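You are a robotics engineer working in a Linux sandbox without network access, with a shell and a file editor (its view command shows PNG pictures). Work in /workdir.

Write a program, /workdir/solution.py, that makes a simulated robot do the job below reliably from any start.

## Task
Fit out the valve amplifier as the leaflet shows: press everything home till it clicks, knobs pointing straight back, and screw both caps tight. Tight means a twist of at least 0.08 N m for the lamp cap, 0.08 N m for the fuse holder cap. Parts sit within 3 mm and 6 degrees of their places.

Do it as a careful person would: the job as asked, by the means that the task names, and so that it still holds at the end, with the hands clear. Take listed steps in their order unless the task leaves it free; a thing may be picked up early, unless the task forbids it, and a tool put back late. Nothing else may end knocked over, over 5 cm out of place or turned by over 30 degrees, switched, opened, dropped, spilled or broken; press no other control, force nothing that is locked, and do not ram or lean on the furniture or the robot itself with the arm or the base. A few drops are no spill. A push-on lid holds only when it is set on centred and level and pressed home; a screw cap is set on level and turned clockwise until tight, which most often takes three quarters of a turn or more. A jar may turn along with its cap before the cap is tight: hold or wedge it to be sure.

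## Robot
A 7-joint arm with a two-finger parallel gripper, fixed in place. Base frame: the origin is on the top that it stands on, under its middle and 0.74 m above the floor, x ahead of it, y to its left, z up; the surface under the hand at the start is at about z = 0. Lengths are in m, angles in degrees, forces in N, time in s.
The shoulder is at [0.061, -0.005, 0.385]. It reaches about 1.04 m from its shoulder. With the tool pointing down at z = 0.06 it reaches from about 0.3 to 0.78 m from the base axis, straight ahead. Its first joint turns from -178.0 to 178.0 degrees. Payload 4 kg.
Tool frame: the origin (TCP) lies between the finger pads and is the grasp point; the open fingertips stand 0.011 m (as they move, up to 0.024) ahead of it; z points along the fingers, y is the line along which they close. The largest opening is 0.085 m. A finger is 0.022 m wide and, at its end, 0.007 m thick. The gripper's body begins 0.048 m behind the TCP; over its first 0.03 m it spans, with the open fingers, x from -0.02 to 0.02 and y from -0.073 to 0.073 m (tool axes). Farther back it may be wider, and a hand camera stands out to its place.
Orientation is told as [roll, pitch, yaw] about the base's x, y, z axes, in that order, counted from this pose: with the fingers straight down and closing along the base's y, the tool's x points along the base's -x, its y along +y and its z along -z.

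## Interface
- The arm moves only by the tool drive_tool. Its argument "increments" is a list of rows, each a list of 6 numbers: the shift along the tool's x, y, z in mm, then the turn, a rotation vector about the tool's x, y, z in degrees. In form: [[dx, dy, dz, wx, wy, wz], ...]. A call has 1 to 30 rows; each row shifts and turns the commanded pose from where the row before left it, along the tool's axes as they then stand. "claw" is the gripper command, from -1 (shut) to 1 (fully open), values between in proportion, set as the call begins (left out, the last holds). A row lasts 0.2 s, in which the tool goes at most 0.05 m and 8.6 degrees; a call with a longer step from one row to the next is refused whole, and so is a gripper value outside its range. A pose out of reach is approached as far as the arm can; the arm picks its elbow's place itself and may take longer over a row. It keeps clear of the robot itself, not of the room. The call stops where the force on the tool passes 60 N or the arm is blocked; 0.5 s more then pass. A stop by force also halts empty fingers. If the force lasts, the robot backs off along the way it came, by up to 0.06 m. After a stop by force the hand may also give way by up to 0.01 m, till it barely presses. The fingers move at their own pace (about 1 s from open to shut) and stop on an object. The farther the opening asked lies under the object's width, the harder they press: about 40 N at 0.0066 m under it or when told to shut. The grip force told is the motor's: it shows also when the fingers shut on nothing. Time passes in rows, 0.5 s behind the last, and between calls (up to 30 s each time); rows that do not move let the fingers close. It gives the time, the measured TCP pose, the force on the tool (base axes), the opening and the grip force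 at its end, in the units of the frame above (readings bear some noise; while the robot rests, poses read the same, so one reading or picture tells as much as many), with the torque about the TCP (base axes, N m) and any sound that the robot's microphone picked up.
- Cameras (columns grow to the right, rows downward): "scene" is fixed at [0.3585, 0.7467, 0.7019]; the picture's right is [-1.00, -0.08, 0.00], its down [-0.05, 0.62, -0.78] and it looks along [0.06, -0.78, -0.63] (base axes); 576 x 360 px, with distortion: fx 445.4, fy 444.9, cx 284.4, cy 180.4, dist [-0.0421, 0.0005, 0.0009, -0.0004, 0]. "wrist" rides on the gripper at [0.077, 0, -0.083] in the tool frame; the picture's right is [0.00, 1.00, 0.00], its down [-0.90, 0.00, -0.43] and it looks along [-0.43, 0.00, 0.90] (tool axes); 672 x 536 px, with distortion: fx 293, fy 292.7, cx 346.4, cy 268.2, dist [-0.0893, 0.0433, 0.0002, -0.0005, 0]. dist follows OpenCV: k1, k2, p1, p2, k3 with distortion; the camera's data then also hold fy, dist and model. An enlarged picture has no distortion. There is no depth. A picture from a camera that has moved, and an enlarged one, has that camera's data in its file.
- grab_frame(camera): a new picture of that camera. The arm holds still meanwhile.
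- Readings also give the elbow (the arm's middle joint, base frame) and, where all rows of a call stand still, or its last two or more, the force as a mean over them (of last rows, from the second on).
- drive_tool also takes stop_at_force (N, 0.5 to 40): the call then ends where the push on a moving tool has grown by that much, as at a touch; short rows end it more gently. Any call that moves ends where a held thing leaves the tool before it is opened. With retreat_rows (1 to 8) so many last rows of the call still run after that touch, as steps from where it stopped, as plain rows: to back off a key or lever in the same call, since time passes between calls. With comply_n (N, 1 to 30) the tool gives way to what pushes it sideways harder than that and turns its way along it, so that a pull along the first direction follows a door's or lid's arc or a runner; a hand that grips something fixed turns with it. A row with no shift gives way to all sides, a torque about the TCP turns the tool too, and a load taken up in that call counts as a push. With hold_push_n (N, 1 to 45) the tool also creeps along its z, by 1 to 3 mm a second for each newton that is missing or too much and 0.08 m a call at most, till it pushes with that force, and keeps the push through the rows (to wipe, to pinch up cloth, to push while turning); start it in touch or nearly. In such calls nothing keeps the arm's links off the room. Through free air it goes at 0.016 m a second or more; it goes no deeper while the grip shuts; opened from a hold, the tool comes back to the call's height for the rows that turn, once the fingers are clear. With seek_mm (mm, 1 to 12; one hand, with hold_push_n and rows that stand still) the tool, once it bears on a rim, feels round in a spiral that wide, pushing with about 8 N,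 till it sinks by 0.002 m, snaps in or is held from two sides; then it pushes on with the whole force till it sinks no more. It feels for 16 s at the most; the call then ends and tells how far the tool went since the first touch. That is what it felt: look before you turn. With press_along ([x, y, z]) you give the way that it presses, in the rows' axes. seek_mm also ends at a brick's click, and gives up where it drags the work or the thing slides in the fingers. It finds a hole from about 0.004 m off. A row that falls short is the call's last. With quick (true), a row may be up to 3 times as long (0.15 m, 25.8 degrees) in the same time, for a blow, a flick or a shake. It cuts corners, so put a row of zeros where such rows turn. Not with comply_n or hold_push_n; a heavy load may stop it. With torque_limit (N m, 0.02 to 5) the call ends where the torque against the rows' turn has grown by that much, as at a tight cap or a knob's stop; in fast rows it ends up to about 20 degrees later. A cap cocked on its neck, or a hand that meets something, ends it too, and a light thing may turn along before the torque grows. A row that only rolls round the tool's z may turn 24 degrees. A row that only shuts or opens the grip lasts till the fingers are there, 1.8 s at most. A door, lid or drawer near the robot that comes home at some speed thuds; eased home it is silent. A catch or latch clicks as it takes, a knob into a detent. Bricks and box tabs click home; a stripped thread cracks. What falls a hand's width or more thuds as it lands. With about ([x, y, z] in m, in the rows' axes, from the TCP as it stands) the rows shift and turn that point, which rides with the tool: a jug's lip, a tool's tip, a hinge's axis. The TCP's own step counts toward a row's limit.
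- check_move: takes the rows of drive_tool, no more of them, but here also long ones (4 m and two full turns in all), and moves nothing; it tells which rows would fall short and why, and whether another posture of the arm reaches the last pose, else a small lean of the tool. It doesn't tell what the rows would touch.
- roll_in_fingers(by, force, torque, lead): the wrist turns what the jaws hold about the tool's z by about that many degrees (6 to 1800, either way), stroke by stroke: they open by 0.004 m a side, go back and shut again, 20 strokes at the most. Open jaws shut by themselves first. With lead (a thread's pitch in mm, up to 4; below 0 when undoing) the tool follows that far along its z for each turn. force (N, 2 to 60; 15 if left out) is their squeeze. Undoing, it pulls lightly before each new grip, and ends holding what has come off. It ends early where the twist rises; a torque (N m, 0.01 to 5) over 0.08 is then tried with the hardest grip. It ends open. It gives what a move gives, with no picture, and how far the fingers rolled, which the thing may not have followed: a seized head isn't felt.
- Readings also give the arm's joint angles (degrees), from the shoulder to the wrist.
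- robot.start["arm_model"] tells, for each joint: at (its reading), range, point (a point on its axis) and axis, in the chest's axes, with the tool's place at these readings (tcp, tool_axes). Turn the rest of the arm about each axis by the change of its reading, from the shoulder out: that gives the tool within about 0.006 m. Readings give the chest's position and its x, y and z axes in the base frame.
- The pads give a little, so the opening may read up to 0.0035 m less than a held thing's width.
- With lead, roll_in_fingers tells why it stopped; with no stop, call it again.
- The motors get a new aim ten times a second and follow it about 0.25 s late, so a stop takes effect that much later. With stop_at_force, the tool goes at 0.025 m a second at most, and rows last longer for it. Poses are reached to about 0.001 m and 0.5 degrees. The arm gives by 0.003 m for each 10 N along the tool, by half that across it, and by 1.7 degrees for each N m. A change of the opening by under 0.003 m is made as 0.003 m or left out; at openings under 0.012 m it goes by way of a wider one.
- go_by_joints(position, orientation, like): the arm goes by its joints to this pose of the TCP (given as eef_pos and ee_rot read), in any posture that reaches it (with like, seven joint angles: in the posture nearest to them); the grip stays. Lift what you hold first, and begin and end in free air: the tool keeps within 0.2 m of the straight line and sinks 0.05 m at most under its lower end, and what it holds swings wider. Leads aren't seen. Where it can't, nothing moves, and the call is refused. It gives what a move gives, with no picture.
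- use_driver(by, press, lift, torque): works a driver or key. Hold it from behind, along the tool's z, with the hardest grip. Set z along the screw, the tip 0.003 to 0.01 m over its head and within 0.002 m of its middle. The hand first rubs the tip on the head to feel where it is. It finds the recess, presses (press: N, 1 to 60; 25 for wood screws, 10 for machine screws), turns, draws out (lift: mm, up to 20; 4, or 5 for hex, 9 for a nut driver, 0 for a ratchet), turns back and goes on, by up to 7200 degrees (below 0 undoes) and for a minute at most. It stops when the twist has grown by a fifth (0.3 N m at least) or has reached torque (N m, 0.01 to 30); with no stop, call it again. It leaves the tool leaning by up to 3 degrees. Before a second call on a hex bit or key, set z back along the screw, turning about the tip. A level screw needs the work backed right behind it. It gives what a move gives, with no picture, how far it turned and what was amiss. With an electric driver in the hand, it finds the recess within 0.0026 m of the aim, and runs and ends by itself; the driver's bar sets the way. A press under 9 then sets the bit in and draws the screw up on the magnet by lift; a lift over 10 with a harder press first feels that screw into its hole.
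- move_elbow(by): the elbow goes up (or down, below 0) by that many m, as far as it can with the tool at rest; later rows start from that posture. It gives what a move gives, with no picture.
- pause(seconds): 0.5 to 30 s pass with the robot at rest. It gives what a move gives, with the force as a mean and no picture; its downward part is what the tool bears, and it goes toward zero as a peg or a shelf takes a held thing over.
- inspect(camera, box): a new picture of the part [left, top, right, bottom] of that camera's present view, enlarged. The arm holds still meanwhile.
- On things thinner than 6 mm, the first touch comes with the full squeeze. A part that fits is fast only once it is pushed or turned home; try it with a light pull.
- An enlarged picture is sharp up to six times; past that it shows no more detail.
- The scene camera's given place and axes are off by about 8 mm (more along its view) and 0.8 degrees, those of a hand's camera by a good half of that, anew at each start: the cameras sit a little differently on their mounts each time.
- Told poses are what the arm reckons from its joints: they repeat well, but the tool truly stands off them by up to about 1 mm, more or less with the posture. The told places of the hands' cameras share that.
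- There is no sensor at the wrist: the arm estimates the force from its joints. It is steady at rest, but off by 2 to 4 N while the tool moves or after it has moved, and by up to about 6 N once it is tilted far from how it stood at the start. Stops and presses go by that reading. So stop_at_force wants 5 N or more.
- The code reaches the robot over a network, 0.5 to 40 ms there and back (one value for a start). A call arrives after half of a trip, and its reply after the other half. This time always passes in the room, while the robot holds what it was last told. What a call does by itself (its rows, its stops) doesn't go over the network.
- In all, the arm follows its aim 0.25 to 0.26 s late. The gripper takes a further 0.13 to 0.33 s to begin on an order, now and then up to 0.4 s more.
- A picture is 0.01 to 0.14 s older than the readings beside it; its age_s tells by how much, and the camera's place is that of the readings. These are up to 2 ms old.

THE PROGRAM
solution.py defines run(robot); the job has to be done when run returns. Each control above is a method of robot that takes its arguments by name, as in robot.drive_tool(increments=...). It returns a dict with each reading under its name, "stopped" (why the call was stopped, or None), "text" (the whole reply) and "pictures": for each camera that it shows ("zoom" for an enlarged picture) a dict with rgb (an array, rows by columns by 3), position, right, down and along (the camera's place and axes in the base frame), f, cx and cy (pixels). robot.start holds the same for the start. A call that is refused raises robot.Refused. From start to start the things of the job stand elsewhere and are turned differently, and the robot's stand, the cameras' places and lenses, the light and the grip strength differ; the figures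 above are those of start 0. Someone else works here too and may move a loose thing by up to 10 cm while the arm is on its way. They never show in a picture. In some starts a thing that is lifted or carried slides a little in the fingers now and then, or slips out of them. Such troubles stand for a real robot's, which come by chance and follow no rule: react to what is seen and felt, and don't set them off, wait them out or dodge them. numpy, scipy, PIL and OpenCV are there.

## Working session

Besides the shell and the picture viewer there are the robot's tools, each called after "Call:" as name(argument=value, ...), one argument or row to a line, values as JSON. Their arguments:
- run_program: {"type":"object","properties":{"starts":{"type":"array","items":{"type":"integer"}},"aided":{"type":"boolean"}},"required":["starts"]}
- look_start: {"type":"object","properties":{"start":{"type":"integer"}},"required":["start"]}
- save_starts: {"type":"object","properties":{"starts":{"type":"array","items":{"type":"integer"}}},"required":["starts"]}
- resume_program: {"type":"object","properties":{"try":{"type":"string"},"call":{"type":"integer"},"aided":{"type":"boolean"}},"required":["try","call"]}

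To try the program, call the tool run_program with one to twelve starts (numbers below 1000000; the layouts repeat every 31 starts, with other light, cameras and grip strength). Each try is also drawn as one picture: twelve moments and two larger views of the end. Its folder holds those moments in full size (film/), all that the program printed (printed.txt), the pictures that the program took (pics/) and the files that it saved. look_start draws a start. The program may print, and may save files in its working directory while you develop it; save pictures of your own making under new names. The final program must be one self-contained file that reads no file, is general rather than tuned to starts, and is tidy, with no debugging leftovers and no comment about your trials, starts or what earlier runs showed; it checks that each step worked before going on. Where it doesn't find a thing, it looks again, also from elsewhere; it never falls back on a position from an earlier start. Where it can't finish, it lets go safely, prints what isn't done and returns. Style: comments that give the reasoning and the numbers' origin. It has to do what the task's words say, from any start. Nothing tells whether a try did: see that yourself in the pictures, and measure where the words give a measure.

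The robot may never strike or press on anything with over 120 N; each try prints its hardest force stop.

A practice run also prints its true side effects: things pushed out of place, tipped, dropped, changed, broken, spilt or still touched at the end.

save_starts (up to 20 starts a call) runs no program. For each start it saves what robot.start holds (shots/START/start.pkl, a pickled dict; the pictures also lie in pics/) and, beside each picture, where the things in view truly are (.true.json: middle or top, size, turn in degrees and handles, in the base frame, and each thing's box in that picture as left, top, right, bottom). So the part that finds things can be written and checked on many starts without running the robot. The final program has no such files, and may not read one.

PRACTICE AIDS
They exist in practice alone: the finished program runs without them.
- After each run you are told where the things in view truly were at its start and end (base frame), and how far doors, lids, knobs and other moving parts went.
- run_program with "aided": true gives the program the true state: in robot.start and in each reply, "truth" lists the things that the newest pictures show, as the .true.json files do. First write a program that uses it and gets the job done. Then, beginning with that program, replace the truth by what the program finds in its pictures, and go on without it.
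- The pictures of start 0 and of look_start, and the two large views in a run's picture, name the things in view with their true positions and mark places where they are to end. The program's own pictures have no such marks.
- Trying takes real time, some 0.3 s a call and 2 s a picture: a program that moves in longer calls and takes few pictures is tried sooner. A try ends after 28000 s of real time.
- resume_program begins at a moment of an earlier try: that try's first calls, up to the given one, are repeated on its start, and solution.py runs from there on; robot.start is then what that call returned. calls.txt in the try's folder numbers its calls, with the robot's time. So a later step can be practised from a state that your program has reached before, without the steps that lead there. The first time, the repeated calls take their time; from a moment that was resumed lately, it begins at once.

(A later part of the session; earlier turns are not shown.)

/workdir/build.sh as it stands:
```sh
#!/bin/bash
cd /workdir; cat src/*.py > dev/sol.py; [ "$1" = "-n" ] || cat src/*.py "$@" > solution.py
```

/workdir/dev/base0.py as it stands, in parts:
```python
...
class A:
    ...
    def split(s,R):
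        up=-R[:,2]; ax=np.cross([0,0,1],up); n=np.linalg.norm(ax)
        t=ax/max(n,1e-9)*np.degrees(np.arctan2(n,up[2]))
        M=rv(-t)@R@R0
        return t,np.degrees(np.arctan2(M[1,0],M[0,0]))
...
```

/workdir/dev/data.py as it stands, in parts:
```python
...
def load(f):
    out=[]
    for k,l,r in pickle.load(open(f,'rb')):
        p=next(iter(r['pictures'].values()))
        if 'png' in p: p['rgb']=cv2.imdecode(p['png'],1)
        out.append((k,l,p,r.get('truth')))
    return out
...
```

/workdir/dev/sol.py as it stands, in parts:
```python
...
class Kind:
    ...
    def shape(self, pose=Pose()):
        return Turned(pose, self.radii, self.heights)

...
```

Call:
run_program(
  starts=[170,171,172,173,174,175,176,177],
)

```text
start 170: the program ran to its end; ended at 1089 s after 722 calls; force stops 0; side effects: none; picture: runs/036_start170/film.png
truly, at the start (base frame, m): amplifier chassis middle [0.283, 0.224, 0.057], turned -89.0 degrees; preamp valve middle [0.238, 0.594, 0.041], turned -90.0 degrees; valve shield middle [0.367, -0.023, 0.022], turned 44.0 degrees; preamp valve middle [0.238, 0.534, 0.041], turned -90.0 degrees; valve shield middle [0.348, -0.115, 0.039], turned -90.0 degrees; preamp valve middle [0.239, 0.474, 0.041], turned -90.0 degrees; valve shield middle [0.348, -0.18, 0.039], turned -90.0 degrees; power valve middle [0.3, 0.595, 0.05], turned -90.0 degrees; power valve middle [0.3, 0.535, 0.05], turned -90.0 degrees; rectifier valve middle [0.301, 0.475, 0.055], turned -90.0 degrees; amplifier knob middle [0.298, -0.047, 0.017], turned -70.0 degrees; amplifier knob middle [0.298, -0.109, 0.017], turned -125.0 degrees; amplifier knob middle [0.298, -0.171, 0.017], turned -40.0 degrees; amplifier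 knob middle [0.255, -0.059, 0.017], turned -100.0 degrees; amplifier knob middle [0.255, -0.121, 0.017], turned -60.0 degrees; amplifier knob middle [0.255, -0.183, 0.017], turned -145.0 degrees
truly, at the end (base frame, m): amplifier chassis middle [0.283, 0.224, 0.057], turned -89.0 degrees; preamp valve middle [0.281, 0.264, 0.081], turned -89.0 degrees; valve shield middle [0.281, 0.264, 0.083], turned -44.0 degrees; valve shield middle [0.279, 0.373, 0.083], turned -29.0 degrees; valve shield middle [0.28, 0.319, 0.083], turned -134.0 degrees; power valve middle [0.282, 0.199, 0.094], turned -150.0 degrees; power valve middle [0.282, 0.136, 0.094], turned -104.0 degrees; rectifier valve middle [0.283, 0.073, 0.099], turned -104.0 degrees; amplifier knob middle [0.216, 0.158, 0.064], turned -89.0 degrees; amplifier knob middle [0.214, 0.334, 0.064], turned -91.0 degrees; amplifier knob middle [0.214, 0.29, 0.064], turned -88.0 degrees; amplifier knob middle [0.215, 0.246, 0.064], turned -90.0 degrees; amplifier knob middle [0.216, 0.202, 0.064], turned -90.0 degrees; amplifier knob middle [0.213, 0.378, 0.064], turned -89.0 degrees; lamp cap middle [0.217, 0.108, 0.073], turned -44.0 degrees; fuse holder cap middle [0.217, 0.061, 0.079], turned -44.0 degrees

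start 171: the program ran to its end; ended at 1134 s after 736 calls; force stops 0; side effects: none; picture: runs/036_start171/film.png
truly, at the start (base frame, m): amplifier chassis middle [0.28, 0.21, 0.057], turned -90.0 degrees; preamp valve middle [0.249, 0.591, 0.041], turned -94.0 degrees; valve shield middle [0.386, -0.024, 0.02], turned 6.0 degrees; preamp valve middle [0.245, 0.531, 0.041], turned -94.0 degrees; valve shield middle [0.348, -0.115, 0.039], turned -90.0 degrees; preamp valve middle [0.204, 0.418, 0.011], turned -4.0 degrees; valve shield middle [0.348, -0.18, 0.039], turned -90.0 degrees; power valve middle [0.311, 0.586, 0.05], turned -94.0 degrees; power valve middle [0.306, 0.526, 0.05], turned -94.0 degrees; rectifier valve middle [0.302, 0.466, 0.055], turned -94.0 degrees; amplifier knob middle [0.298, -0.047, 0.017], turned -70.0 degrees; amplifier knob middle [0.298, -0.109, 0.017], turned -125.0 degrees; amplifier knob middle [0.298, -0.171, 0.017], turned -40.0 degrees; amplifier knob middle [0.255, -0.059, 0.017], turned -100.0 degrees; amplifier knob middle [0.255, -0.121, 0.017], turned -60.0 degrees; amplifier knob middle [0.255, -0.183, 0.017], turned -145.0 degrees
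truly, at the end (base frame, m): amplifier chassis middle [0.28, 0.21, 0.057], turned -90.0 degrees; valve shield middle [0.278, 0.25, 0.083], turned 166.0 degrees; valve shield middle [0.278, 0.36, 0.083], turned -32.0 degrees; valve shield middle [0.278, 0.305, 0.083], turned -15.0 degrees; power valve middle [0.278, 0.123, 0.094], turned -120.0 degrees; power valve middle [0.278, 0.185, 0.094], turned -135.0 degrees; rectifier valve middle [0.277, 0.06, 0.099], turned -165.0 degrees; amplifier knob middle [0.212, 0.145, 0.064], turned -89.0 degrees; amplifier knob middle [0.212, 0.321, 0.064], turned -90.0 degrees; amplifier knob middle [0.212, 0.233, 0.064], turned -90.0 degrees; amplifier knob middle [0.212, 0.189, 0.064], turned -90.0 degrees; amplifier knob middle [0.212, 0.277, 0.064], turned -90.0 degrees; amplifier knob middle [0.212, 0.365, 0.064], turned -89.0 degrees; lamp cap middle [0.212, 0.095, 0.073], turned -45.0 degrees; fuse holder cap middle [0.212, 0.048, 0.079], turned -45.0 degrees; knob board middle [0.28, -0.115, 0.01], turned -90.0 degrees
shield: the shield has shifted

start 172: the program ran to its end; ended at 1264 s after 803 calls; force stops 0; side effects: none; picture: runs/036_start172/film.png
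truly, at the start (base frame, m): amplifier chassis middle [0.343, -0.056, 0.057], turned -134.0 degrees; preamp valve middle [0.58, 0.234, 0.041], turned -137.0 degrees; valve shield middle [0.25, -0.33, 0.014], turned -50.0 degrees; preamp valve middle [0.479, 0.204, 0.011], turned 108.0 degrees; valve shield middle [0.185, -0.352, 0.021], turned -101.0 degrees; preamp valve middle [0.531, 0.256, 0.011], turned 69.0 degrees; valve shield middle [0.107, -0.396, 0.022], turned 58.0 degrees; power valve middle [0.622, 0.189, 0.05], turned -137.0 degrees; power valve middle [0.578, 0.148, 0.05], turned -137.0 degrees; rectifier valve middle [0.535, 0.107, 0.055], turned -137.0 degrees; amplifier knob middle [0.177, -0.244, 0.017], turned -115.0 degrees; amplifier knob middle [0.134, -0.288, 0.017], turned -170.0 degrees; amplifier knob middle [0.09, -0.332, 0.017], turned -85.0 degrees; amplifier knob middle [0.139, -0.222, 0.017], turned -145.0 degrees; amplifier knob middle [0.095, -0.266, 0.017], turned -105.0 degrees; amplifier knob middle [0.051, -0.31, 0.017], turned 170.0 degrees
truly, at the end (base frame, m): amplifier chassis middle [0.343, -0.056, 0.057], turned -134.0 degrees; valve shield middle [0.37, -0.026, 0.083], turned 31.0 degrees; valve shield middle [0.408, 0.014, 0.083], turned 149.0 degrees; valve shield middle [0.446, 0.053, 0.083], turned -29.0 degrees; power valve middle [0.281, -0.118, 0.094], turned -149.0 degrees; power valve middle [0.325, -0.073, 0.094], turned -164.0 degrees; rectifier valve middle [0.238, -0.163, 0.099], turned 136.0 degrees; amplifier knob middle [0.249, -0.056, 0.064], turned -136.0 degrees; amplifier knob middle [0.371, 0.071, 0.064], turned -136.0 degrees; amplifier knob middle [0.31, 0.007, 0.064], turned -136.0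 degrees; amplifier knob middle [0.28, -0.024, 0.064], turned -133.0 degrees; amplifier knob middle [0.402, 0.103, 0.064], turned -135.0 degrees; amplifier knob middle [0.341, 0.039, 0.064], turned -134.0 degrees; lamp cap middle [0.215, -0.092, 0.073], turned -89.0 degrees; fuse holder cap middle [0.182, -0.126, 0.079], turned -89.0 degrees; knob board middle [0.117, -0.279, 0.01], turned -135.0 degrees

start 173: the program ran to its end; ended at 1373 s after 886 calls; force stops 0; side effects: none; picture: runs/036_start173/film.png
truly, at the start (base frame, m): amplifier chassis middle [0.352, -0.043, 0.057], turned -130.0 degrees; preamp valve middle [0.574, 0.251, 0.041], turned -132.0 degrees; valve shield middle [0.273, -0.246, 0.014], turned 47.0 degrees; preamp valve middle [0.534, 0.207, 0.041], turned -132.0 degrees; valve shield middle [0.165, -0.327, 0.039], turned -135.0 degrees; preamp valve middle [0.494, 0.162, 0.041], turned -132.0 degrees; valve shield middle [0.155, -0.389, 0.02], turned -89.0 degrees; power valve middle [0.62, 0.21, 0.05], turned -132.0 degrees; power valve middle [0.58, 0.165, 0.05], turned -132.0 degrees; rectifier valve middle [0.54, 0.121, 0.055], turned -132.0 degrees; amplifier knob middle [0.178, -0.244, 0.017], turned -115.0 degrees; amplifier knob middle [0.134, -0.288, 0.017], turned -170.0 degrees; amplifier knob middle [0.125, -0.35, 0.017], turned -35.0 degrees; amplifier knob middle [0.139, -0.222, 0.017], turned -145.0 degrees; amplifier knob middle [0.095, -0.266, 0.017], turned -105.0 degrees; amplifier knob middle [0.051, -0.31, 0.017], turned 170.0 degrees
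truly, at the end (base frame, m): amplifier chassis middle [0.352, -0.043, 0.057], turned -130.0 degrees; valve shield middle [0.376, -0.011, 0.083], turned 169.0 degrees; valve shield middle [0.447, 0.073, 0.083], turned -40.0 degrees; valve shield middle [0.411, 0.031, 0.083], turned 113.0 degrees; power valve middle [0.334, -0.061, 0.094], turned 170.0 degrees; power valve middle [0.294, -0.108, 0.094], turned -140.0 degrees; rectifier valve middle [0.254, -0.157, 0.099], turned 135.0 degrees; amplifier knob middle [0.286, -0.015, 0.064], turned -130.0 degrees; amplifier knob middle [0.343, 0.052, 0.064], turned -130.0 degrees; amplifier knob middle [0.258, -0.049, 0.064], turned -132.0 degrees; amplifier knob middle [0.371, 0.086, 0.064], turned -130.0 degrees; amplifier knob middle [0.315, 0.018, 0.064], turned -129.0 degrees; amplifier knob middle [0.399, 0.119, 0.064], turned -130.0 degrees; lamp cap middle [0.226, -0.087, 0.073], turned -100.0 degrees; fuse holder cap middle [0.196, -0.123, 0.079], turned 57.0 degrees; knob board middle [0.106, -0.271, 0.01], turned -140.0 degrees
bulb: the bulb is not where it should be
shield: the part slipped out of the fingers

start 174: the program ran to its end; ended at 1168 s after 762 calls; force stops 0; side effects: none; picture: runs/036_start174/film.png
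truly, at the start (base frame, m): amplifier chassis middle [0.318, -0.02, 0.057], turned -134.0 degrees; preamp valve middle [0.531, 0.276, 0.041], turned -129.0 degrees; valve shield middle [0.175, -0.246, 0.039], turned -135.0 degrees; preamp valve middle [0.493, 0.23, 0.041], turned -129.0 degrees; valve shield middle [0.217, -0.395, 0.014], turned -45.0 degrees; preamp valve middle [0.577, 0.112, 0.01], turned 121.0 degrees; valve shield middle [0.084, -0.338, 0.039], turned -135.0 degrees; power valve middle [0.579, 0.237, 0.05], turned -129.0 degrees; power valve middle [0.541, 0.19, 0.05], turned -129.0 degrees; rectifier valve middle [0.503, 0.144, 0.055], turned -129.0 degrees; amplifier knob middle [0.142, -0.209, 0.017], turned -115.0 degrees; amplifier knob middle [0.098, -0.252, 0.017], turned -170.0 degrees; amplifier knob middle [0.055, -0.296, 0.017], turned -85.0 degrees; amplifier knob middle [0.103, -0.187, 0.017], turned -145.0 degrees; amplifier knob middle [0.059, -0.231, 0.017], turned -105.0 degrees; amplifier knob middle [0.016, -0.274, 0.017], turned 170.0 degrees
truly, at the end (base frame, m): amplifier chassis middle [0.318, -0.02, 0.057], turned -134.0 degrees; valve shield middle [0.383, 0.049, 0.083], turned -59.0 degrees; valve shield middle [0.345, 0.01, 0.083], turned -167.0 degrees; valve shield middle [0.422, 0.089, 0.083], turned -134.0 degrees; power valve middle [0.256, -0.081, 0.094], turned -134.0 degrees; power valve middle [0.299, -0.037, 0.094], turned -164.0 degrees; rectifier valve middle [0.212, -0.126, 0.099], turned 151.0 degrees; amplifier knob middle [0.224, -0.02, 0.064], turned -135.0 degrees; amplifier knob middle [0.316, 0.075, 0.064], turned -133.0 degrees; amplifier knob middle [0.347, 0.107, 0.064], turned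 -134.0 degrees; amplifier knob middle [0.255, 0.012, 0.064], turned -135.0 degrees; amplifier knob middle [0.286, 0.044, 0.064], turned -133.0 degrees; amplifier knob middle [0.378, 0.138, 0.064], turned -134.0 degrees; lamp cap middle [0.189, -0.055, 0.073], turned -29.0 degrees; fuse holder cap middle [0.157, -0.089, 0.079], turned -104.0 degrees; knob board middle [0.081, -0.244, 0.01], turned -135.0 degrees

start 175: the program ran to its end; ended at 1185 s after 760 calls; force stops 1, the hardest at 60 N; side effects: none; picture: runs/036_start175/film.png
truly, at the start (base frame, m): amplifier chassis middle [0.28, 0.21, 0.057], turned -90.0 degrees; preamp valve middle [0.234, 0.59, 0.041], turned -96.0 degrees; valve shield middle [0.367, -0.032, 0.022], turned -149.0 degrees; preamp valve middle [0.228, 0.53, 0.041], turned -96.0 degrees; valve shield middle [0.348, -0.115, 0.039], turned -90.0 degrees; preamp valve middle [0.175, 0.484, 0.011], turned -77.0 degrees; valve shield middle [0.348, -0.18, 0.039], turned -90.0 degrees; power valve middle [0.296, 0.583, 0.05], turned -96.0 degrees; power valve middle [0.289, 0.523, 0.05], turned -96.0 degrees; rectifier valve middle [0.283, 0.464, 0.055], turned -96.0 degrees; amplifier knob middle [0.298, -0.047, 0.017], turned -70.0 degrees; amplifier knob middle [0.298, -0.109, 0.017], turned -125.0 degrees; amplifier knob middle [0.298, -0.171, 0.017], turned -40.0 degrees; amplifier knob middle [0.255, -0.059, 0.017], turned -100.0 degrees; amplifier knob middle [0.255, -0.121, 0.017], turned -60.0 degrees; amplifier knob middle [0.255, -0.183, 0.017], turned -145.0 degrees
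truly, at the end (base frame, m): amplifier chassis middle [0.28, 0.21, 0.057], turned -90.0 degrees; valve shield middle [0.278, 0.25, 0.083], turned 0.0 degrees; valve shield middle [0.278, 0.305, 0.083], turned 1.0 degrees; valve shield middle [0.278, 0.36, 0.083], turned 64.0 degrees; power valve middle [0.278, 0.123, 0.094], turned -120.0 degrees; power valve middle [0.278, 0.185, 0.094], turned -120.0 degrees; rectifier valve middle [0.277, 0.06, 0.099], turned 180.0 degrees; amplifier knob middle [0.212, 0.145, 0.064], turned -92.0 degrees; amplifier knob middle [0.212, 0.321, 0.064], turned -90.0 degrees; amplifier knob middle [0.212, 0.233, 0.064], turned -88.0 degrees; amplifier knob middle [0.212, 0.189, 0.064], turned -90.0 degrees; amplifier knob middle [0.212, 0.365, 0.064], turned -91.0 degrees; amplifier knob middle [0.212, 0.277, 0.064], turned -91.0 degrees; lamp cap middle [0.212, 0.095, 0.073], turned -45.0 degrees; fuse holder cap middle [0.212, 0.048, 0.079], turned -45.0 degrees; knob board middle [0.28, -0.115, 0.01], turned -90.0 degrees

start 176: the program ran to its end; ended at 1324 s after 870 calls; force stops 0; side effects: none; picture: runs/036_start176/film.png
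truly, at the start (base frame, m): amplifier chassis middle [0.28, 0.21, 0.057], turned -90.0 degrees; preamp valve middle [0.238, 0.582, 0.041], turned -90.0 degrees; valve shield middle [0.345, -0.012, 0.022], turned 127.0 degrees; preamp valve middle [0.238, 0.522, 0.041], turned -90.0 degrees; valve shield middle [0.375, -0.101, 0.022], turned -140.0 degrees; preamp valve middle [0.195, 0.43, 0.01], turned -166.0 degrees; valve shield middle [0.348, -0.18, 0.039], turned -90.0 degrees; power valve middle [0.3, 0.582, 0.05], turned -90.0 degrees; power valve middle [0.3, 0.522, 0.05], turned -90.0 degrees; rectifier valve middle [0.3, 0.462, 0.055], turned -90.0 degrees; amplifier knob middle [0.298, -0.047, 0.017], turned -70.0 degrees; amplifier knob middle [0.298, -0.109, 0.017], turned -125.0 degrees; amplifier knob middle [0.308, -0.162, 0.017], turned -174.0 degrees; amplifier knob middle [0.246, -0.066, 0.017], turned -170.0 degrees; amplifier knob middle [0.255, -0.121, 0.017], turned -60.0 degrees; amplifier knob middle [0.255, -0.183, 0.017], turned -145.0 degrees
truly, at the end (base frame, m): amplifier chassis middle [0.28, 0.21, 0.057], turned -90.0 degrees; valve shield middle [0.278, 0.25, 0.083], turned -14.0 degrees; valve shield middle [0.278, 0.305, 0.083], turned 154.0 degrees; valve shield middle [0.278, 0.36, 0.083], turned -105.0 degrees; power valve middle [0.278, 0.123, 0.094], turned -120.0 degrees; power valve middle [0.278, 0.185, 0.094], turned -165.0 degrees; rectifier valve middle [0.277, 0.06, 0.099], turned -165.0 degrees; amplifier knob middle [0.212, 0.233, 0.064], turned -91.0 degrees; amplifier knob middle [0.212, 0.321, 0.064], turned -90.0 degrees; amplifier knob middle [0.212, 0.189, 0.064], turned -90.0 degrees; amplifier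 knob middle [0.212, 0.145, 0.064], turned -89.0 degrees; amplifier knob middle [0.212, 0.365, 0.064], turned -91.0 degrees; amplifier knob middle [0.212, 0.277, 0.064], turned -90.0 degrees; lamp cap middle [0.212, 0.095, 0.073], turned -45.0 degrees; fuse holder cap middle [0.212, 0.048, 0.079], turned -45.0 degrees; knob board middle [0.28, -0.115, 0.01], turned -90.0 degrees
preamp valve: the preamp valve is not where it should be

start 177: the program ran to its end; ended at 1365 s after 862 calls; force stops 0; side effects: none; picture: runs/036_start177/film.png
truly, at the start (base frame, m): amplifier chassis middle [0.283, 0.174, 0.057], turned -91.0 degrees; preamp valve middle [0.191, 0.543, 0.011], turned 105.0 degrees; valve shield middle [0.361, -0.109, 0.022], turned 171.0 degrees; preamp valve middle [0.238, 0.472, 0.041], turned -90.0 degrees; valve shield middle [0.348, -0.165, 0.039], turned -90.0 degrees; preamp valve middle [0.238, 0.412, 0.041], turned -90.0 degrees; valve shield middle [0.517, -0.195, 0.014], turned -172.0 degrees; power valve middle [0.3, 0.532, 0.05], turned -90.0 degrees; power valve middle [0.3, 0.472, 0.05], turned -90.0 degrees; rectifier valve middle [0.3, 0.412, 0.055], turned -90.0 degrees; amplifier knob middle [0.298, -0.097, 0.017], turned -70.0 degrees; amplifier knob middle [0.298, -0.159, 0.017], turned -125.0 degrees; amplifier knob middle [0.298, -0.221, 0.017], turned -40.0 degrees; amplifier knob middle [0.255, -0.109, 0.017], turned -100.0 degrees; amplifier knob middle [0.255, -0.171, 0.017], turned -60.0 degrees; amplifier knob middle [0.255, -0.233, 0.017], turned -145.0 degrees
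truly, at the end (base frame, m): amplifier chassis middle [0.283, 0.174, 0.057], turned -91.0 degrees; valve shield middle [0.282, 0.269, 0.083], turned 149.0 degrees; valve shield middle [0.282, 0.324, 0.083], turned 116.0 degrees; valve shield middle [0.281, 0.214, 0.083], turned -171.0 degrees; power valve middle [0.28, 0.087, 0.094], turned -106.0 degrees; power valve middle [0.281, 0.149, 0.094], turned -121.0 degrees; rectifier valve middle [0.279, 0.024, 0.099], turned -166.0 degrees; amplifier knob middle [0.214, 0.154, 0.064], turned -90.0 degrees; amplifier knob middle [0.216, 0.286, 0.064], turned -92.0 degrees; amplifier knob middle [0.215, 0.198, 0.064], turned -90.0 degrees; amplifier knob middle [0.214, 0.11, 0.064], turned -90.0 degrees; amplifier knob middle [0.215, 0.242, 0.064], turned -91.0 degrees; amplifier knob middle [0.216, 0.33, 0.064], turned -91.0 degrees; lamp cap middle [0.214, 0.06, 0.073], turned -46.0 degrees; fuse holder cap middle [0.213, 0.013, 0.079], turned -46.0 degrees; knob board middle [0.28, -0.165, 0.01], turned -90.0 degrees
preamp valve: the preamp valve does not click
shield: the shield has shifted
```

```bash
cd /workdir; ls runs/036_start177 runs/036_start177/film; for s in 173 175 176 177; do echo == $s; cat runs/036_start$s/printed.txt; done; head -5 runs/036_start175/calls.txt; grep -n -i "force\b.*60\|passed" runs/036_start175/calls.txt | head
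```

```text
runs/036_start177:
calls.txt
film
film.png
pics
printed.txt
solution.py

runs/036_start177/film:
00_0s.png
01_35s.png
02_102s.png
03_158s.png
04_227s.png
05_348s.png
06_479s.png
07_727s.png
08_850s.png
09_996s.png
10_1226s.png
11_1365s.png
== 173
bulb: the bulb is not where it should be
shield: the part slipped out of the fingers
== 175
== 176
preamp valve: the preamp valve is not where it should be
== 177
preamp valve: the preamp valve does not click
shield: the shield has shifted
1 5.6 s drive_tool
2 7.6 s go_by_joints
3 8.6 s pause
4 8.6 s grab_frame
5 13.7 s drive_tool
```

View /workdir/runs/036_start177/film.png

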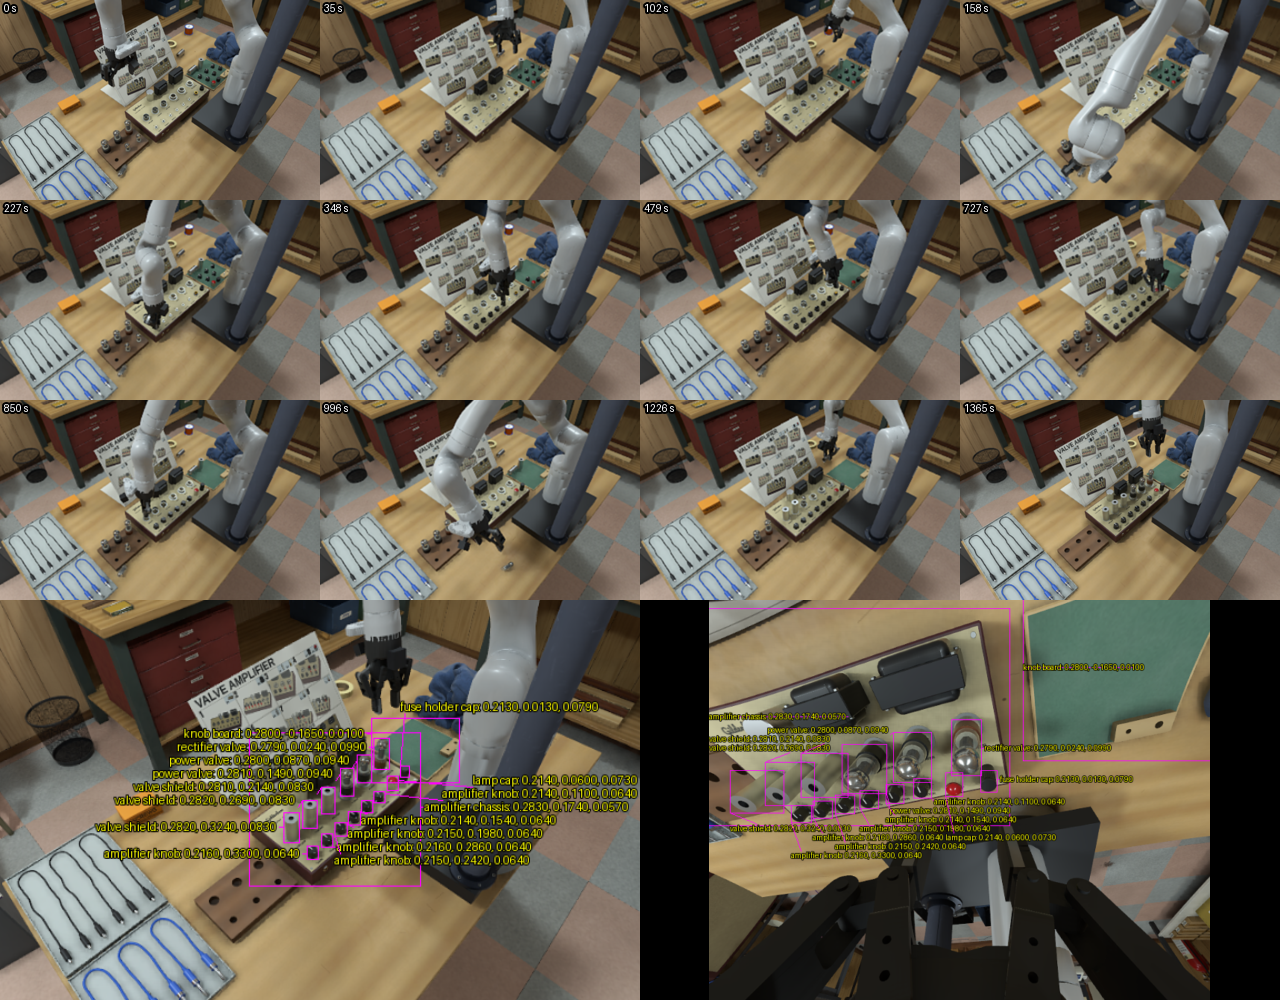

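```bash
cd /workdir; awk '$2>790 && $2<1010' runs/036_start177/calls.txt | awk '{printf "%s:%s:%s ", $1,$2,substr($4,1,5)}'; echo; ls runs/036_start177/pics | grep png | awk -F_ '$1>520 && $1<680' | tr '\n' ' '; cat dev/sheet.py
```

```text
492:790.3:drive 493:791.2:drive 494:792.3:drive 495:794.0:drive 496:795.2:drive 497:796.9:drive 498:797.8:drive 499:798.7:drive 500:800.1:drive 501:802.0:drive 502:803.4:drive 503:805.4:drive 504:806.3:drive 505:807.3:drive 506:808.2:drive 507:809.5:drive 508:811.6:drive 509:813.2:drive 510:815.3:drive 511:816.2:drive 512:817.1:drive 513:818.5:drive 514:820.8:drive 515:822.5:drive 516:824.0:drive 517:824.1:inspe 518:825.4:drive 519:830.3:drive 520:833.3:go_by 521:834.2:drive 522:834.3:inspe 523:836.7:drive 524:837.8:drive 525:838.7:drive 526:840.0:drive 527:841.6:drive 528:844.8:drive 529:845.5:drive 530:845.5:inspe 531:845.6:grab_ 532:846.6:drive 533:847.5:drive 534:849.0:drive 535:850.4:drive 536:851.7:drive 537:852.8:drive 538:854.1:drive 539:855.9:drive 540:856.8:drive 541:858.5:drive 542:859.2:drive 543:859.2:inspe 544:861.6:drive 545:862.5:drive 546:863.5:drive 547:864.8:drive 548:866.1:drive 549:868.5:drive 550:869.5:drive 551:869.5:inspe 552:869.6:grab_ 553:870.6:drive 554:871.5:drive 555:873.0:drive 556:874.3:drive 557:875.6:drive 558:876.8:drive 559:878.1:drive 560:879.8:drive 561:883.0:drive 562:885.6:drive 563:886.7:drive 564:886.7:inspe 565:888.5:drive 566:889.4:drive 567:890.4:drive 568:891.7:drive 569:893.2:drive 570:895.6:drive 571:896.6:drive 572:896.6:inspe 573:898.0:drive 574:899.7:drive 575:901.0:drive 576:902.5:drive 577:902.6:inspe 578:904.5:drive 579:905.2:drive 580:906.2:pause 581:906.2:inspe 582:909.9:drive 583:910.9:pause 584:910.9:inspe 585:917.6:drive 586:920.2:drive 587:922.6:go_by 588:923.6:pause 589:923.7:inspe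 590:924.9:drive 591:931.3:drive 592:933.2:go_by 593:934.1:drive 594:934.1:inspe 595:936.0:drive 596:936.9:drive 597:937.8:drive 598:939.1:drive 599:940.7:drive 600:946.2:drive 601:947.9:go_by 602:948.8:drive 603:948.8:inspe 604:948.9:grab_ 605:950.0:drive 606:951.0:drive 607:953.0:drive 608:954.3:drive 609:955.6:drive 610:956.8:drive 611:958.4:drive 612:959.9:drive 613:959.9:inspe 614:961.5:drive 615:964.3:drive 616:965.0:drive 617:966.1:drive 618:967.1:drive 619:968.0:drive 620:969.3:drive 621:970.6:drive 622:971.8:drive 623:973.9:drive 624:975.8:drive 625:979.2:drive 626:980.2:pause 627:980.2:grab_ 628:980.3:inspe 629:981.8:drive 630:982.9:pause 631:982.9:grab_ 632:982.9:inspe 633:985.1:drive 634:986.2:pause 635:986.2:grab_ 636:986.2:inspe 637:989.0:drive 638:990.0:pause 639:990.0:grab_ 640:990.0:inspe 641:996.4:drive 642:997.4:pause 643:997.5:inspe 644:1000.5:drive 645:1001.5:pause 646:1001.5:inspe 647:1005.2:drive 648:1007.1:go_by 649:1008.2:drive 650:1009.2:pause 651:1009.3:inspe 
567_zoom.png 572_zoom.png 580_zoom.png 581_wrist.png 594_zoom.png 602_zoom.png 603_wrist.png 615_zoom.png 624_zoom.png 629_zoom.png 633_zoom.png 636_zoom.png 641_zoom.png 646_zoom.png 656_zoom.png 657_wrist.png 666_zoom.png import cv2,numpy as np,sys
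def sheet(files,out,cols=3,scale=1,labels=None):
    ims=[cv2.imread(f) if isinstance(f,str) else f for f in files]
    ims=[cv2.resize(i,None,fx=scale,fy=scale,interpolation=cv2.INTER_AREA if scale<1 else cv2.INTER_CUBIC) for i in ims]
    h=max(i.shape[0] for i in ims);w=max(i.shape[1] for i in ims)
    rows=(len(ims)+cols-1)//cols
    S=np.zeros((rows*h,cols*w,3),np.uint8)
    for k,i in enumerate(ims):
        i=i.copy()
        if i.ndim==2: i=cv2.cvtColor(i,cv2.COLOR_GRAY2BGR)
        if labels: cv2.putText(i,str(labels[k]),(3,14),0,0.5,(0,255,255),1)
        S[k//cols*h:k//cols*h+i.shape[0],k%cols*w:k%cols*w+i.shape[1]]=i
    cv2.imwrite(out,S)
if __name__=='__main__':
    a=sys.argv
    sheet(a[4:],a[1],int(a[2]),float(a[3]),[f.split('/')[-1][:-4] for f in a[4:]])
```

```bash
cd /workdir; ls runs/036_start177/pics | grep png | awk -F_ '$1>470 && $1<780' | tr '\n' ' '; ls runs/036_start177/pics | wc -l; cat runs/036_start177/pics/567_zoom.json | head -30; wc -l runs/036_start177/calls.txt
```

```text
473_zoom.png 474_wrist.png 480_zoom.png 567_zoom.png 572_zoom.png 580_zoom.png 581_wrist.png 594_zoom.png 602_zoom.png 603_wrist.png 615_zoom.png 624_zoom.png 629_zoom.png 633_zoom.png 636_zoom.png 641_zoom.png 646_zoom.png 656_zoom.png 657_wrist.png 666_zoom.png 680_wrist.png 681_zoom.png 684_wrist.png 685_zoom.png 688_wrist.png 689_zoom.png 692_wrist.png 693_zoom.png 697_zoom.png 700_zoom.png 705_zoom.png 709_zoom.png 718_zoom.png 723_zoom.png 727_zoom.png 736_zoom.png 737_wrist.png 750_zoom.png 760_zoom.png 761_wrist.png 772_zoom.png 294
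{"position": [0.3223, 0.0796, 0.1824], "right": [0.1977, -0.9802, -0.0029], "down": [-0.6618, -0.1357, 0.7374], "along": [-0.7232, -0.1439, -0.6755], "f": 1414.2, "cx": 357.3, "cy": 318.6, "age_s": 0.019}862 runs/036_start177/calls.txt
```

```bash
cd /workdir; P=runs/036_start177/pics; python3 dev/sheet.py view/a.png 4 0.5 $P/{594_zoom,602_zoom,615_zoom,624_zoom,629_zoom,633_zoom,636_zoom,641_zoom,646_zoom,656_zoom,657_wrist,666_zoom,681_zoom,685_zoom,697_zoom,700_zoom,705_zoom,709_zoom,718_zoom,723_zoom}.png
```

```text
(no output)
```

View /workdir/view/a.png

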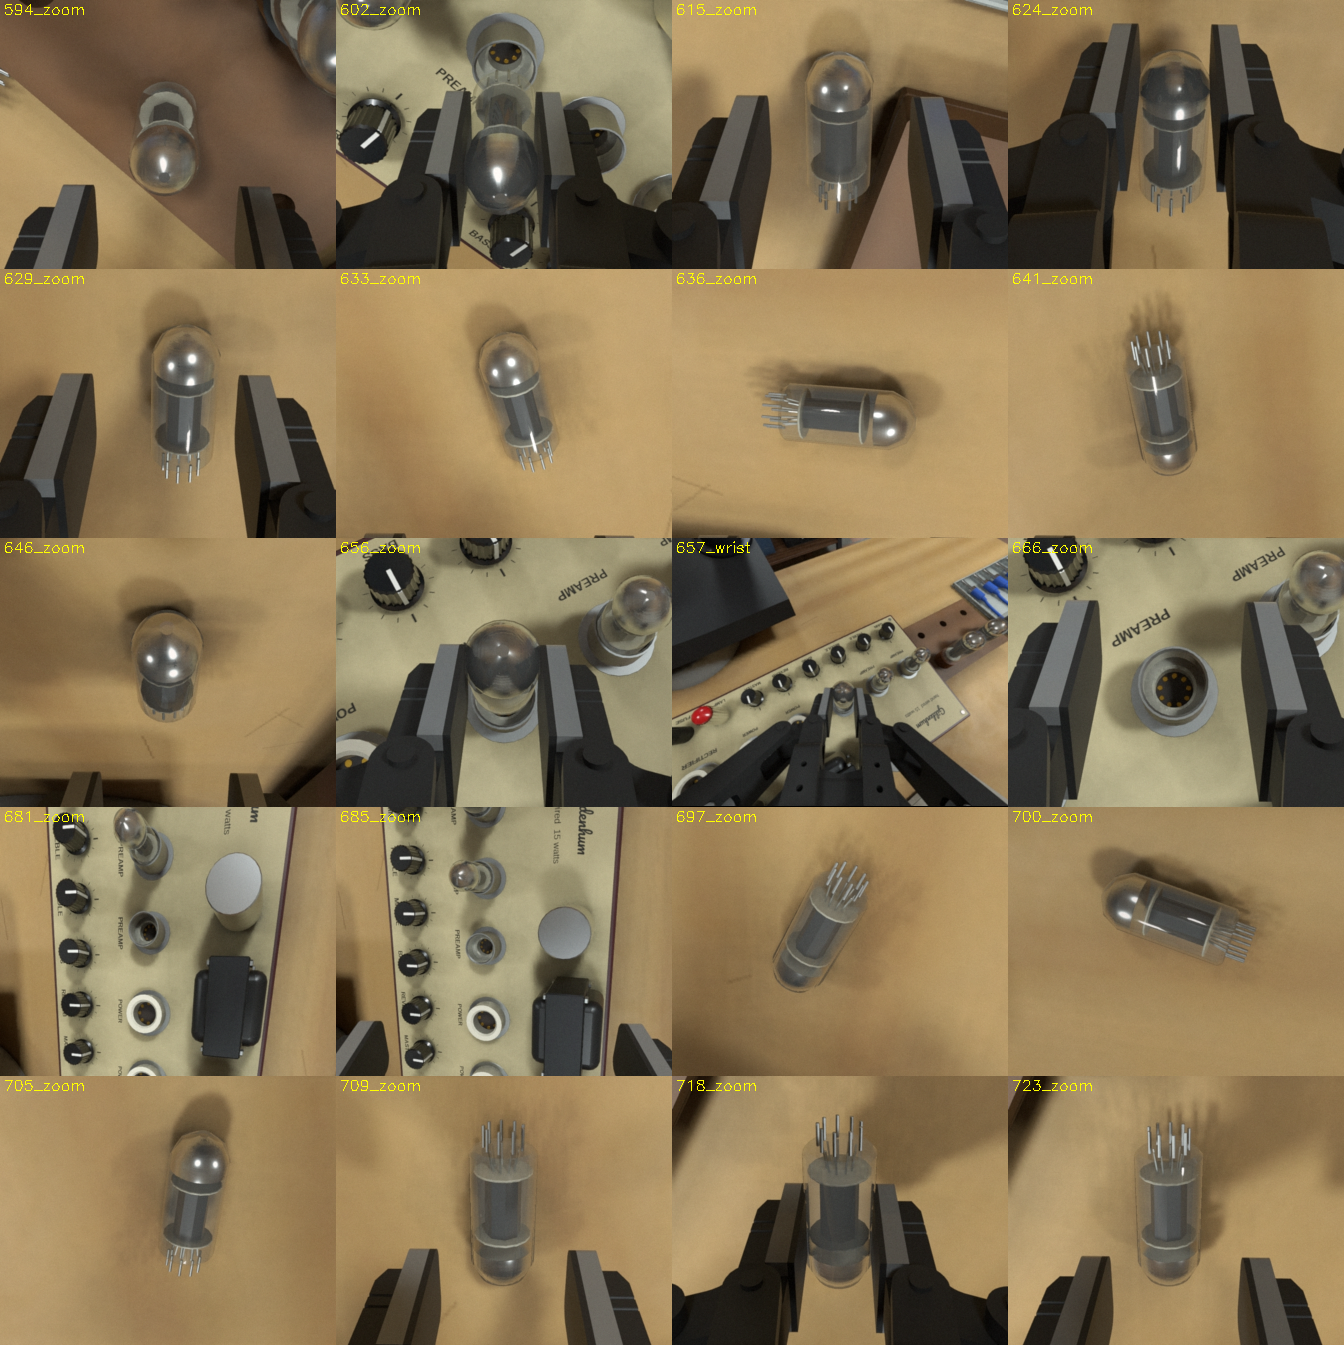

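```bash
cd /workdir; P=runs/036_start177/pics; python3 - <<'E'
import json,numpy as np
P='runs/036_start177/pics/'
for n in '615_zoom 624_zoom 629_zoom 633_zoom 636_zoom 641_zoom 646_zoom 656_zoom 657_wrist 666_zoom 697_zoom 700_zoom 705_zoom 709_zoom 718_zoom 723_zoom 727_zoom 736_zoom 750_zoom 760_zoom'.split():
    d=json.load(open(P+n+'.json'));p=np.array(d['position']);
    cx,cy=d['cx'],d['cy']; 
    import cv2; im=cv2.imread(P+n+'.png'); h,w=im.shape[:2]
    r=np.array(d['along'])+np.array(d['right'])*(w/2-cx)/d['f']+np.array(d['down'])*(h/2-cy)/d['f']
    z=0.01 if n[:3] not in('656','657','666') else 0.08
    print(n,(p*1e3).round(),np.round(d['along'],2),'hit',((p+r*(z-p[2])/r[2])*1e3).round())
E
python3 dev/sheet.py view/a.png 3 0.7 $P/{656_zoom,657_wrist,666_zoom,680_wrist,684_wrist,688_wrist}.png
```

```text
615_zoom [164. 641. 156.] [ 0.11 -0.4  -0.91] hit [189. 543.  10.]
624_zoom [ 90. 465. 140.] [ 0.   -0.43 -0.9 ] hit [ 89. 340.  10.]
629_zoom [ 91. 465. 154.] [-0.   -0.44 -0.9 ] hit [ 89. 362.  10.]
633_zoom [139. 499. 218.] [-0.2  -0.59 -0.78] hit [ 89. 362.  10.]
636_zoom [-47. 412. 219.] [ 0.59 -0.2  -0.78] hit [ 89. 359.  10.]
641_zoom [140. 224. 219.] [-0.18  0.59 -0.79] hit [ 91. 359.  10.]
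646_zoom [ 98. 501.  76.] [-0.02 -0.94 -0.34] hit [ 94. 361.  10.]
656_zoom [300. 201. 252.] [-0.29  0.17 -0.94] hit [272. 216.  80.]
657_wrist [300. 201. 253.] [-0.29  0.17 -0.94] hit [244. 227.  80.]
666_zoom [309. 196. 266.] [-0.36  0.21 -0.91] hit [277. 214.  80.]
697_zoom [ 98. 487. 220.] [-0.25 -0.56 -0.79] hit [ 27. 357.  10.]
700_zoom [-99. 425. 220.] [ 0.56 -0.26 -0.78] hit [ 29. 355.  10.]
705_zoom [ 60. 214. 220.] [-0.1   0.61 -0.78] hit [ 30. 356.  10.]
709_zoom [ 42. 426. 151.] [-0.13 -0.4  -0.91] hit [ 19. 358.  10.]
718_zoom [186. 357. 138.] [-0.21  0.37 -0.9 ] hit [143. 436.  10.]
723_zoom [187. 354. 150.] [-0.22  0.4  -0.89] hit [152. 421.  10.]
727_zoom [130. 461. 178.] [ 0.24 -0.42 -0.88] hit [154. 421.  10.]
736_zoom [392. 148. 154.] [-0.77  0.44 -0.46] hit [ 34. 361.  10.]
750_zoom [ 276. -206.  197.] [ 0.38  0.22 -0.9 ] hit [ 359. -161.   10.]
760_zoom [322. 394. 253.] [-0.22 -0.38 -0.9 ] hit [222. 229.  10.]
```

View /workdir/view/a.png

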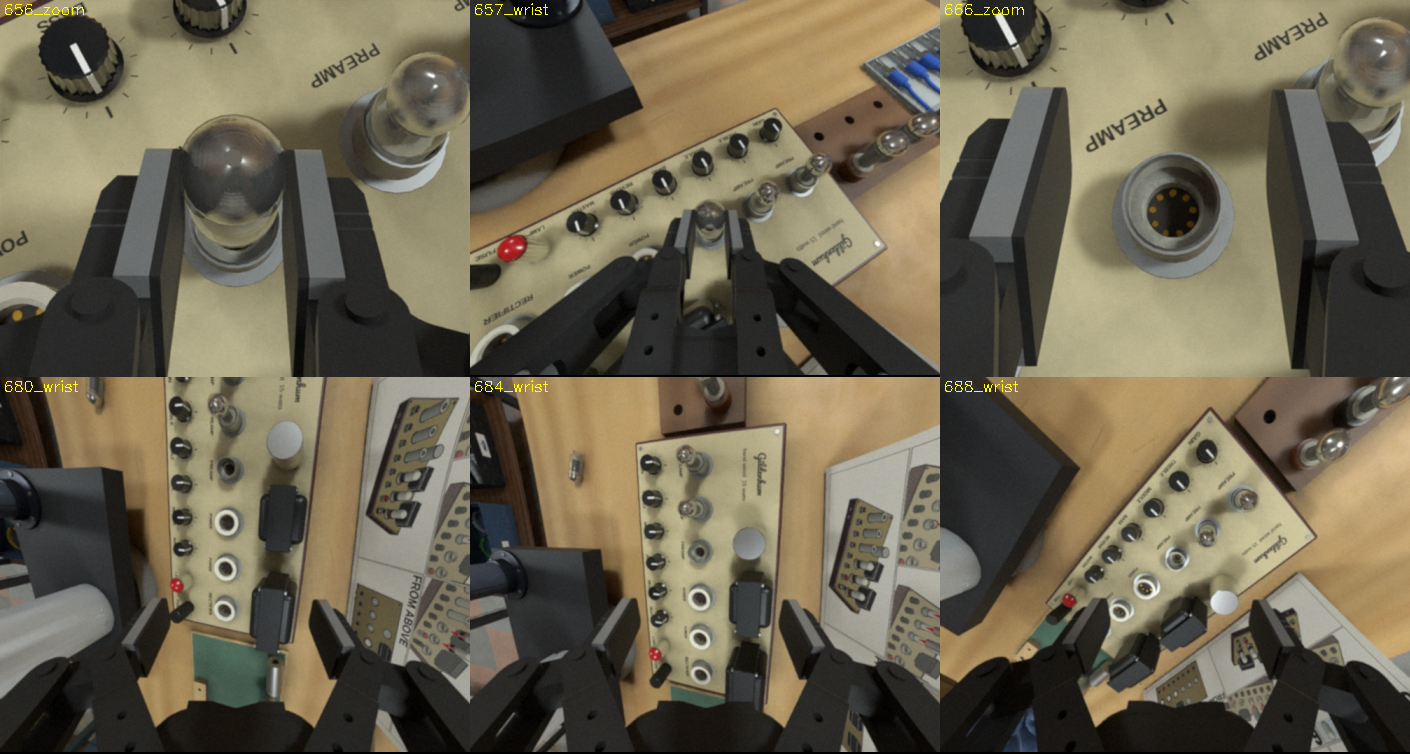

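```bash
cd /workdir; cp solution.py dev/clean_036.py; ./build.sh dev/dev.py
```

```text
(no output)
```

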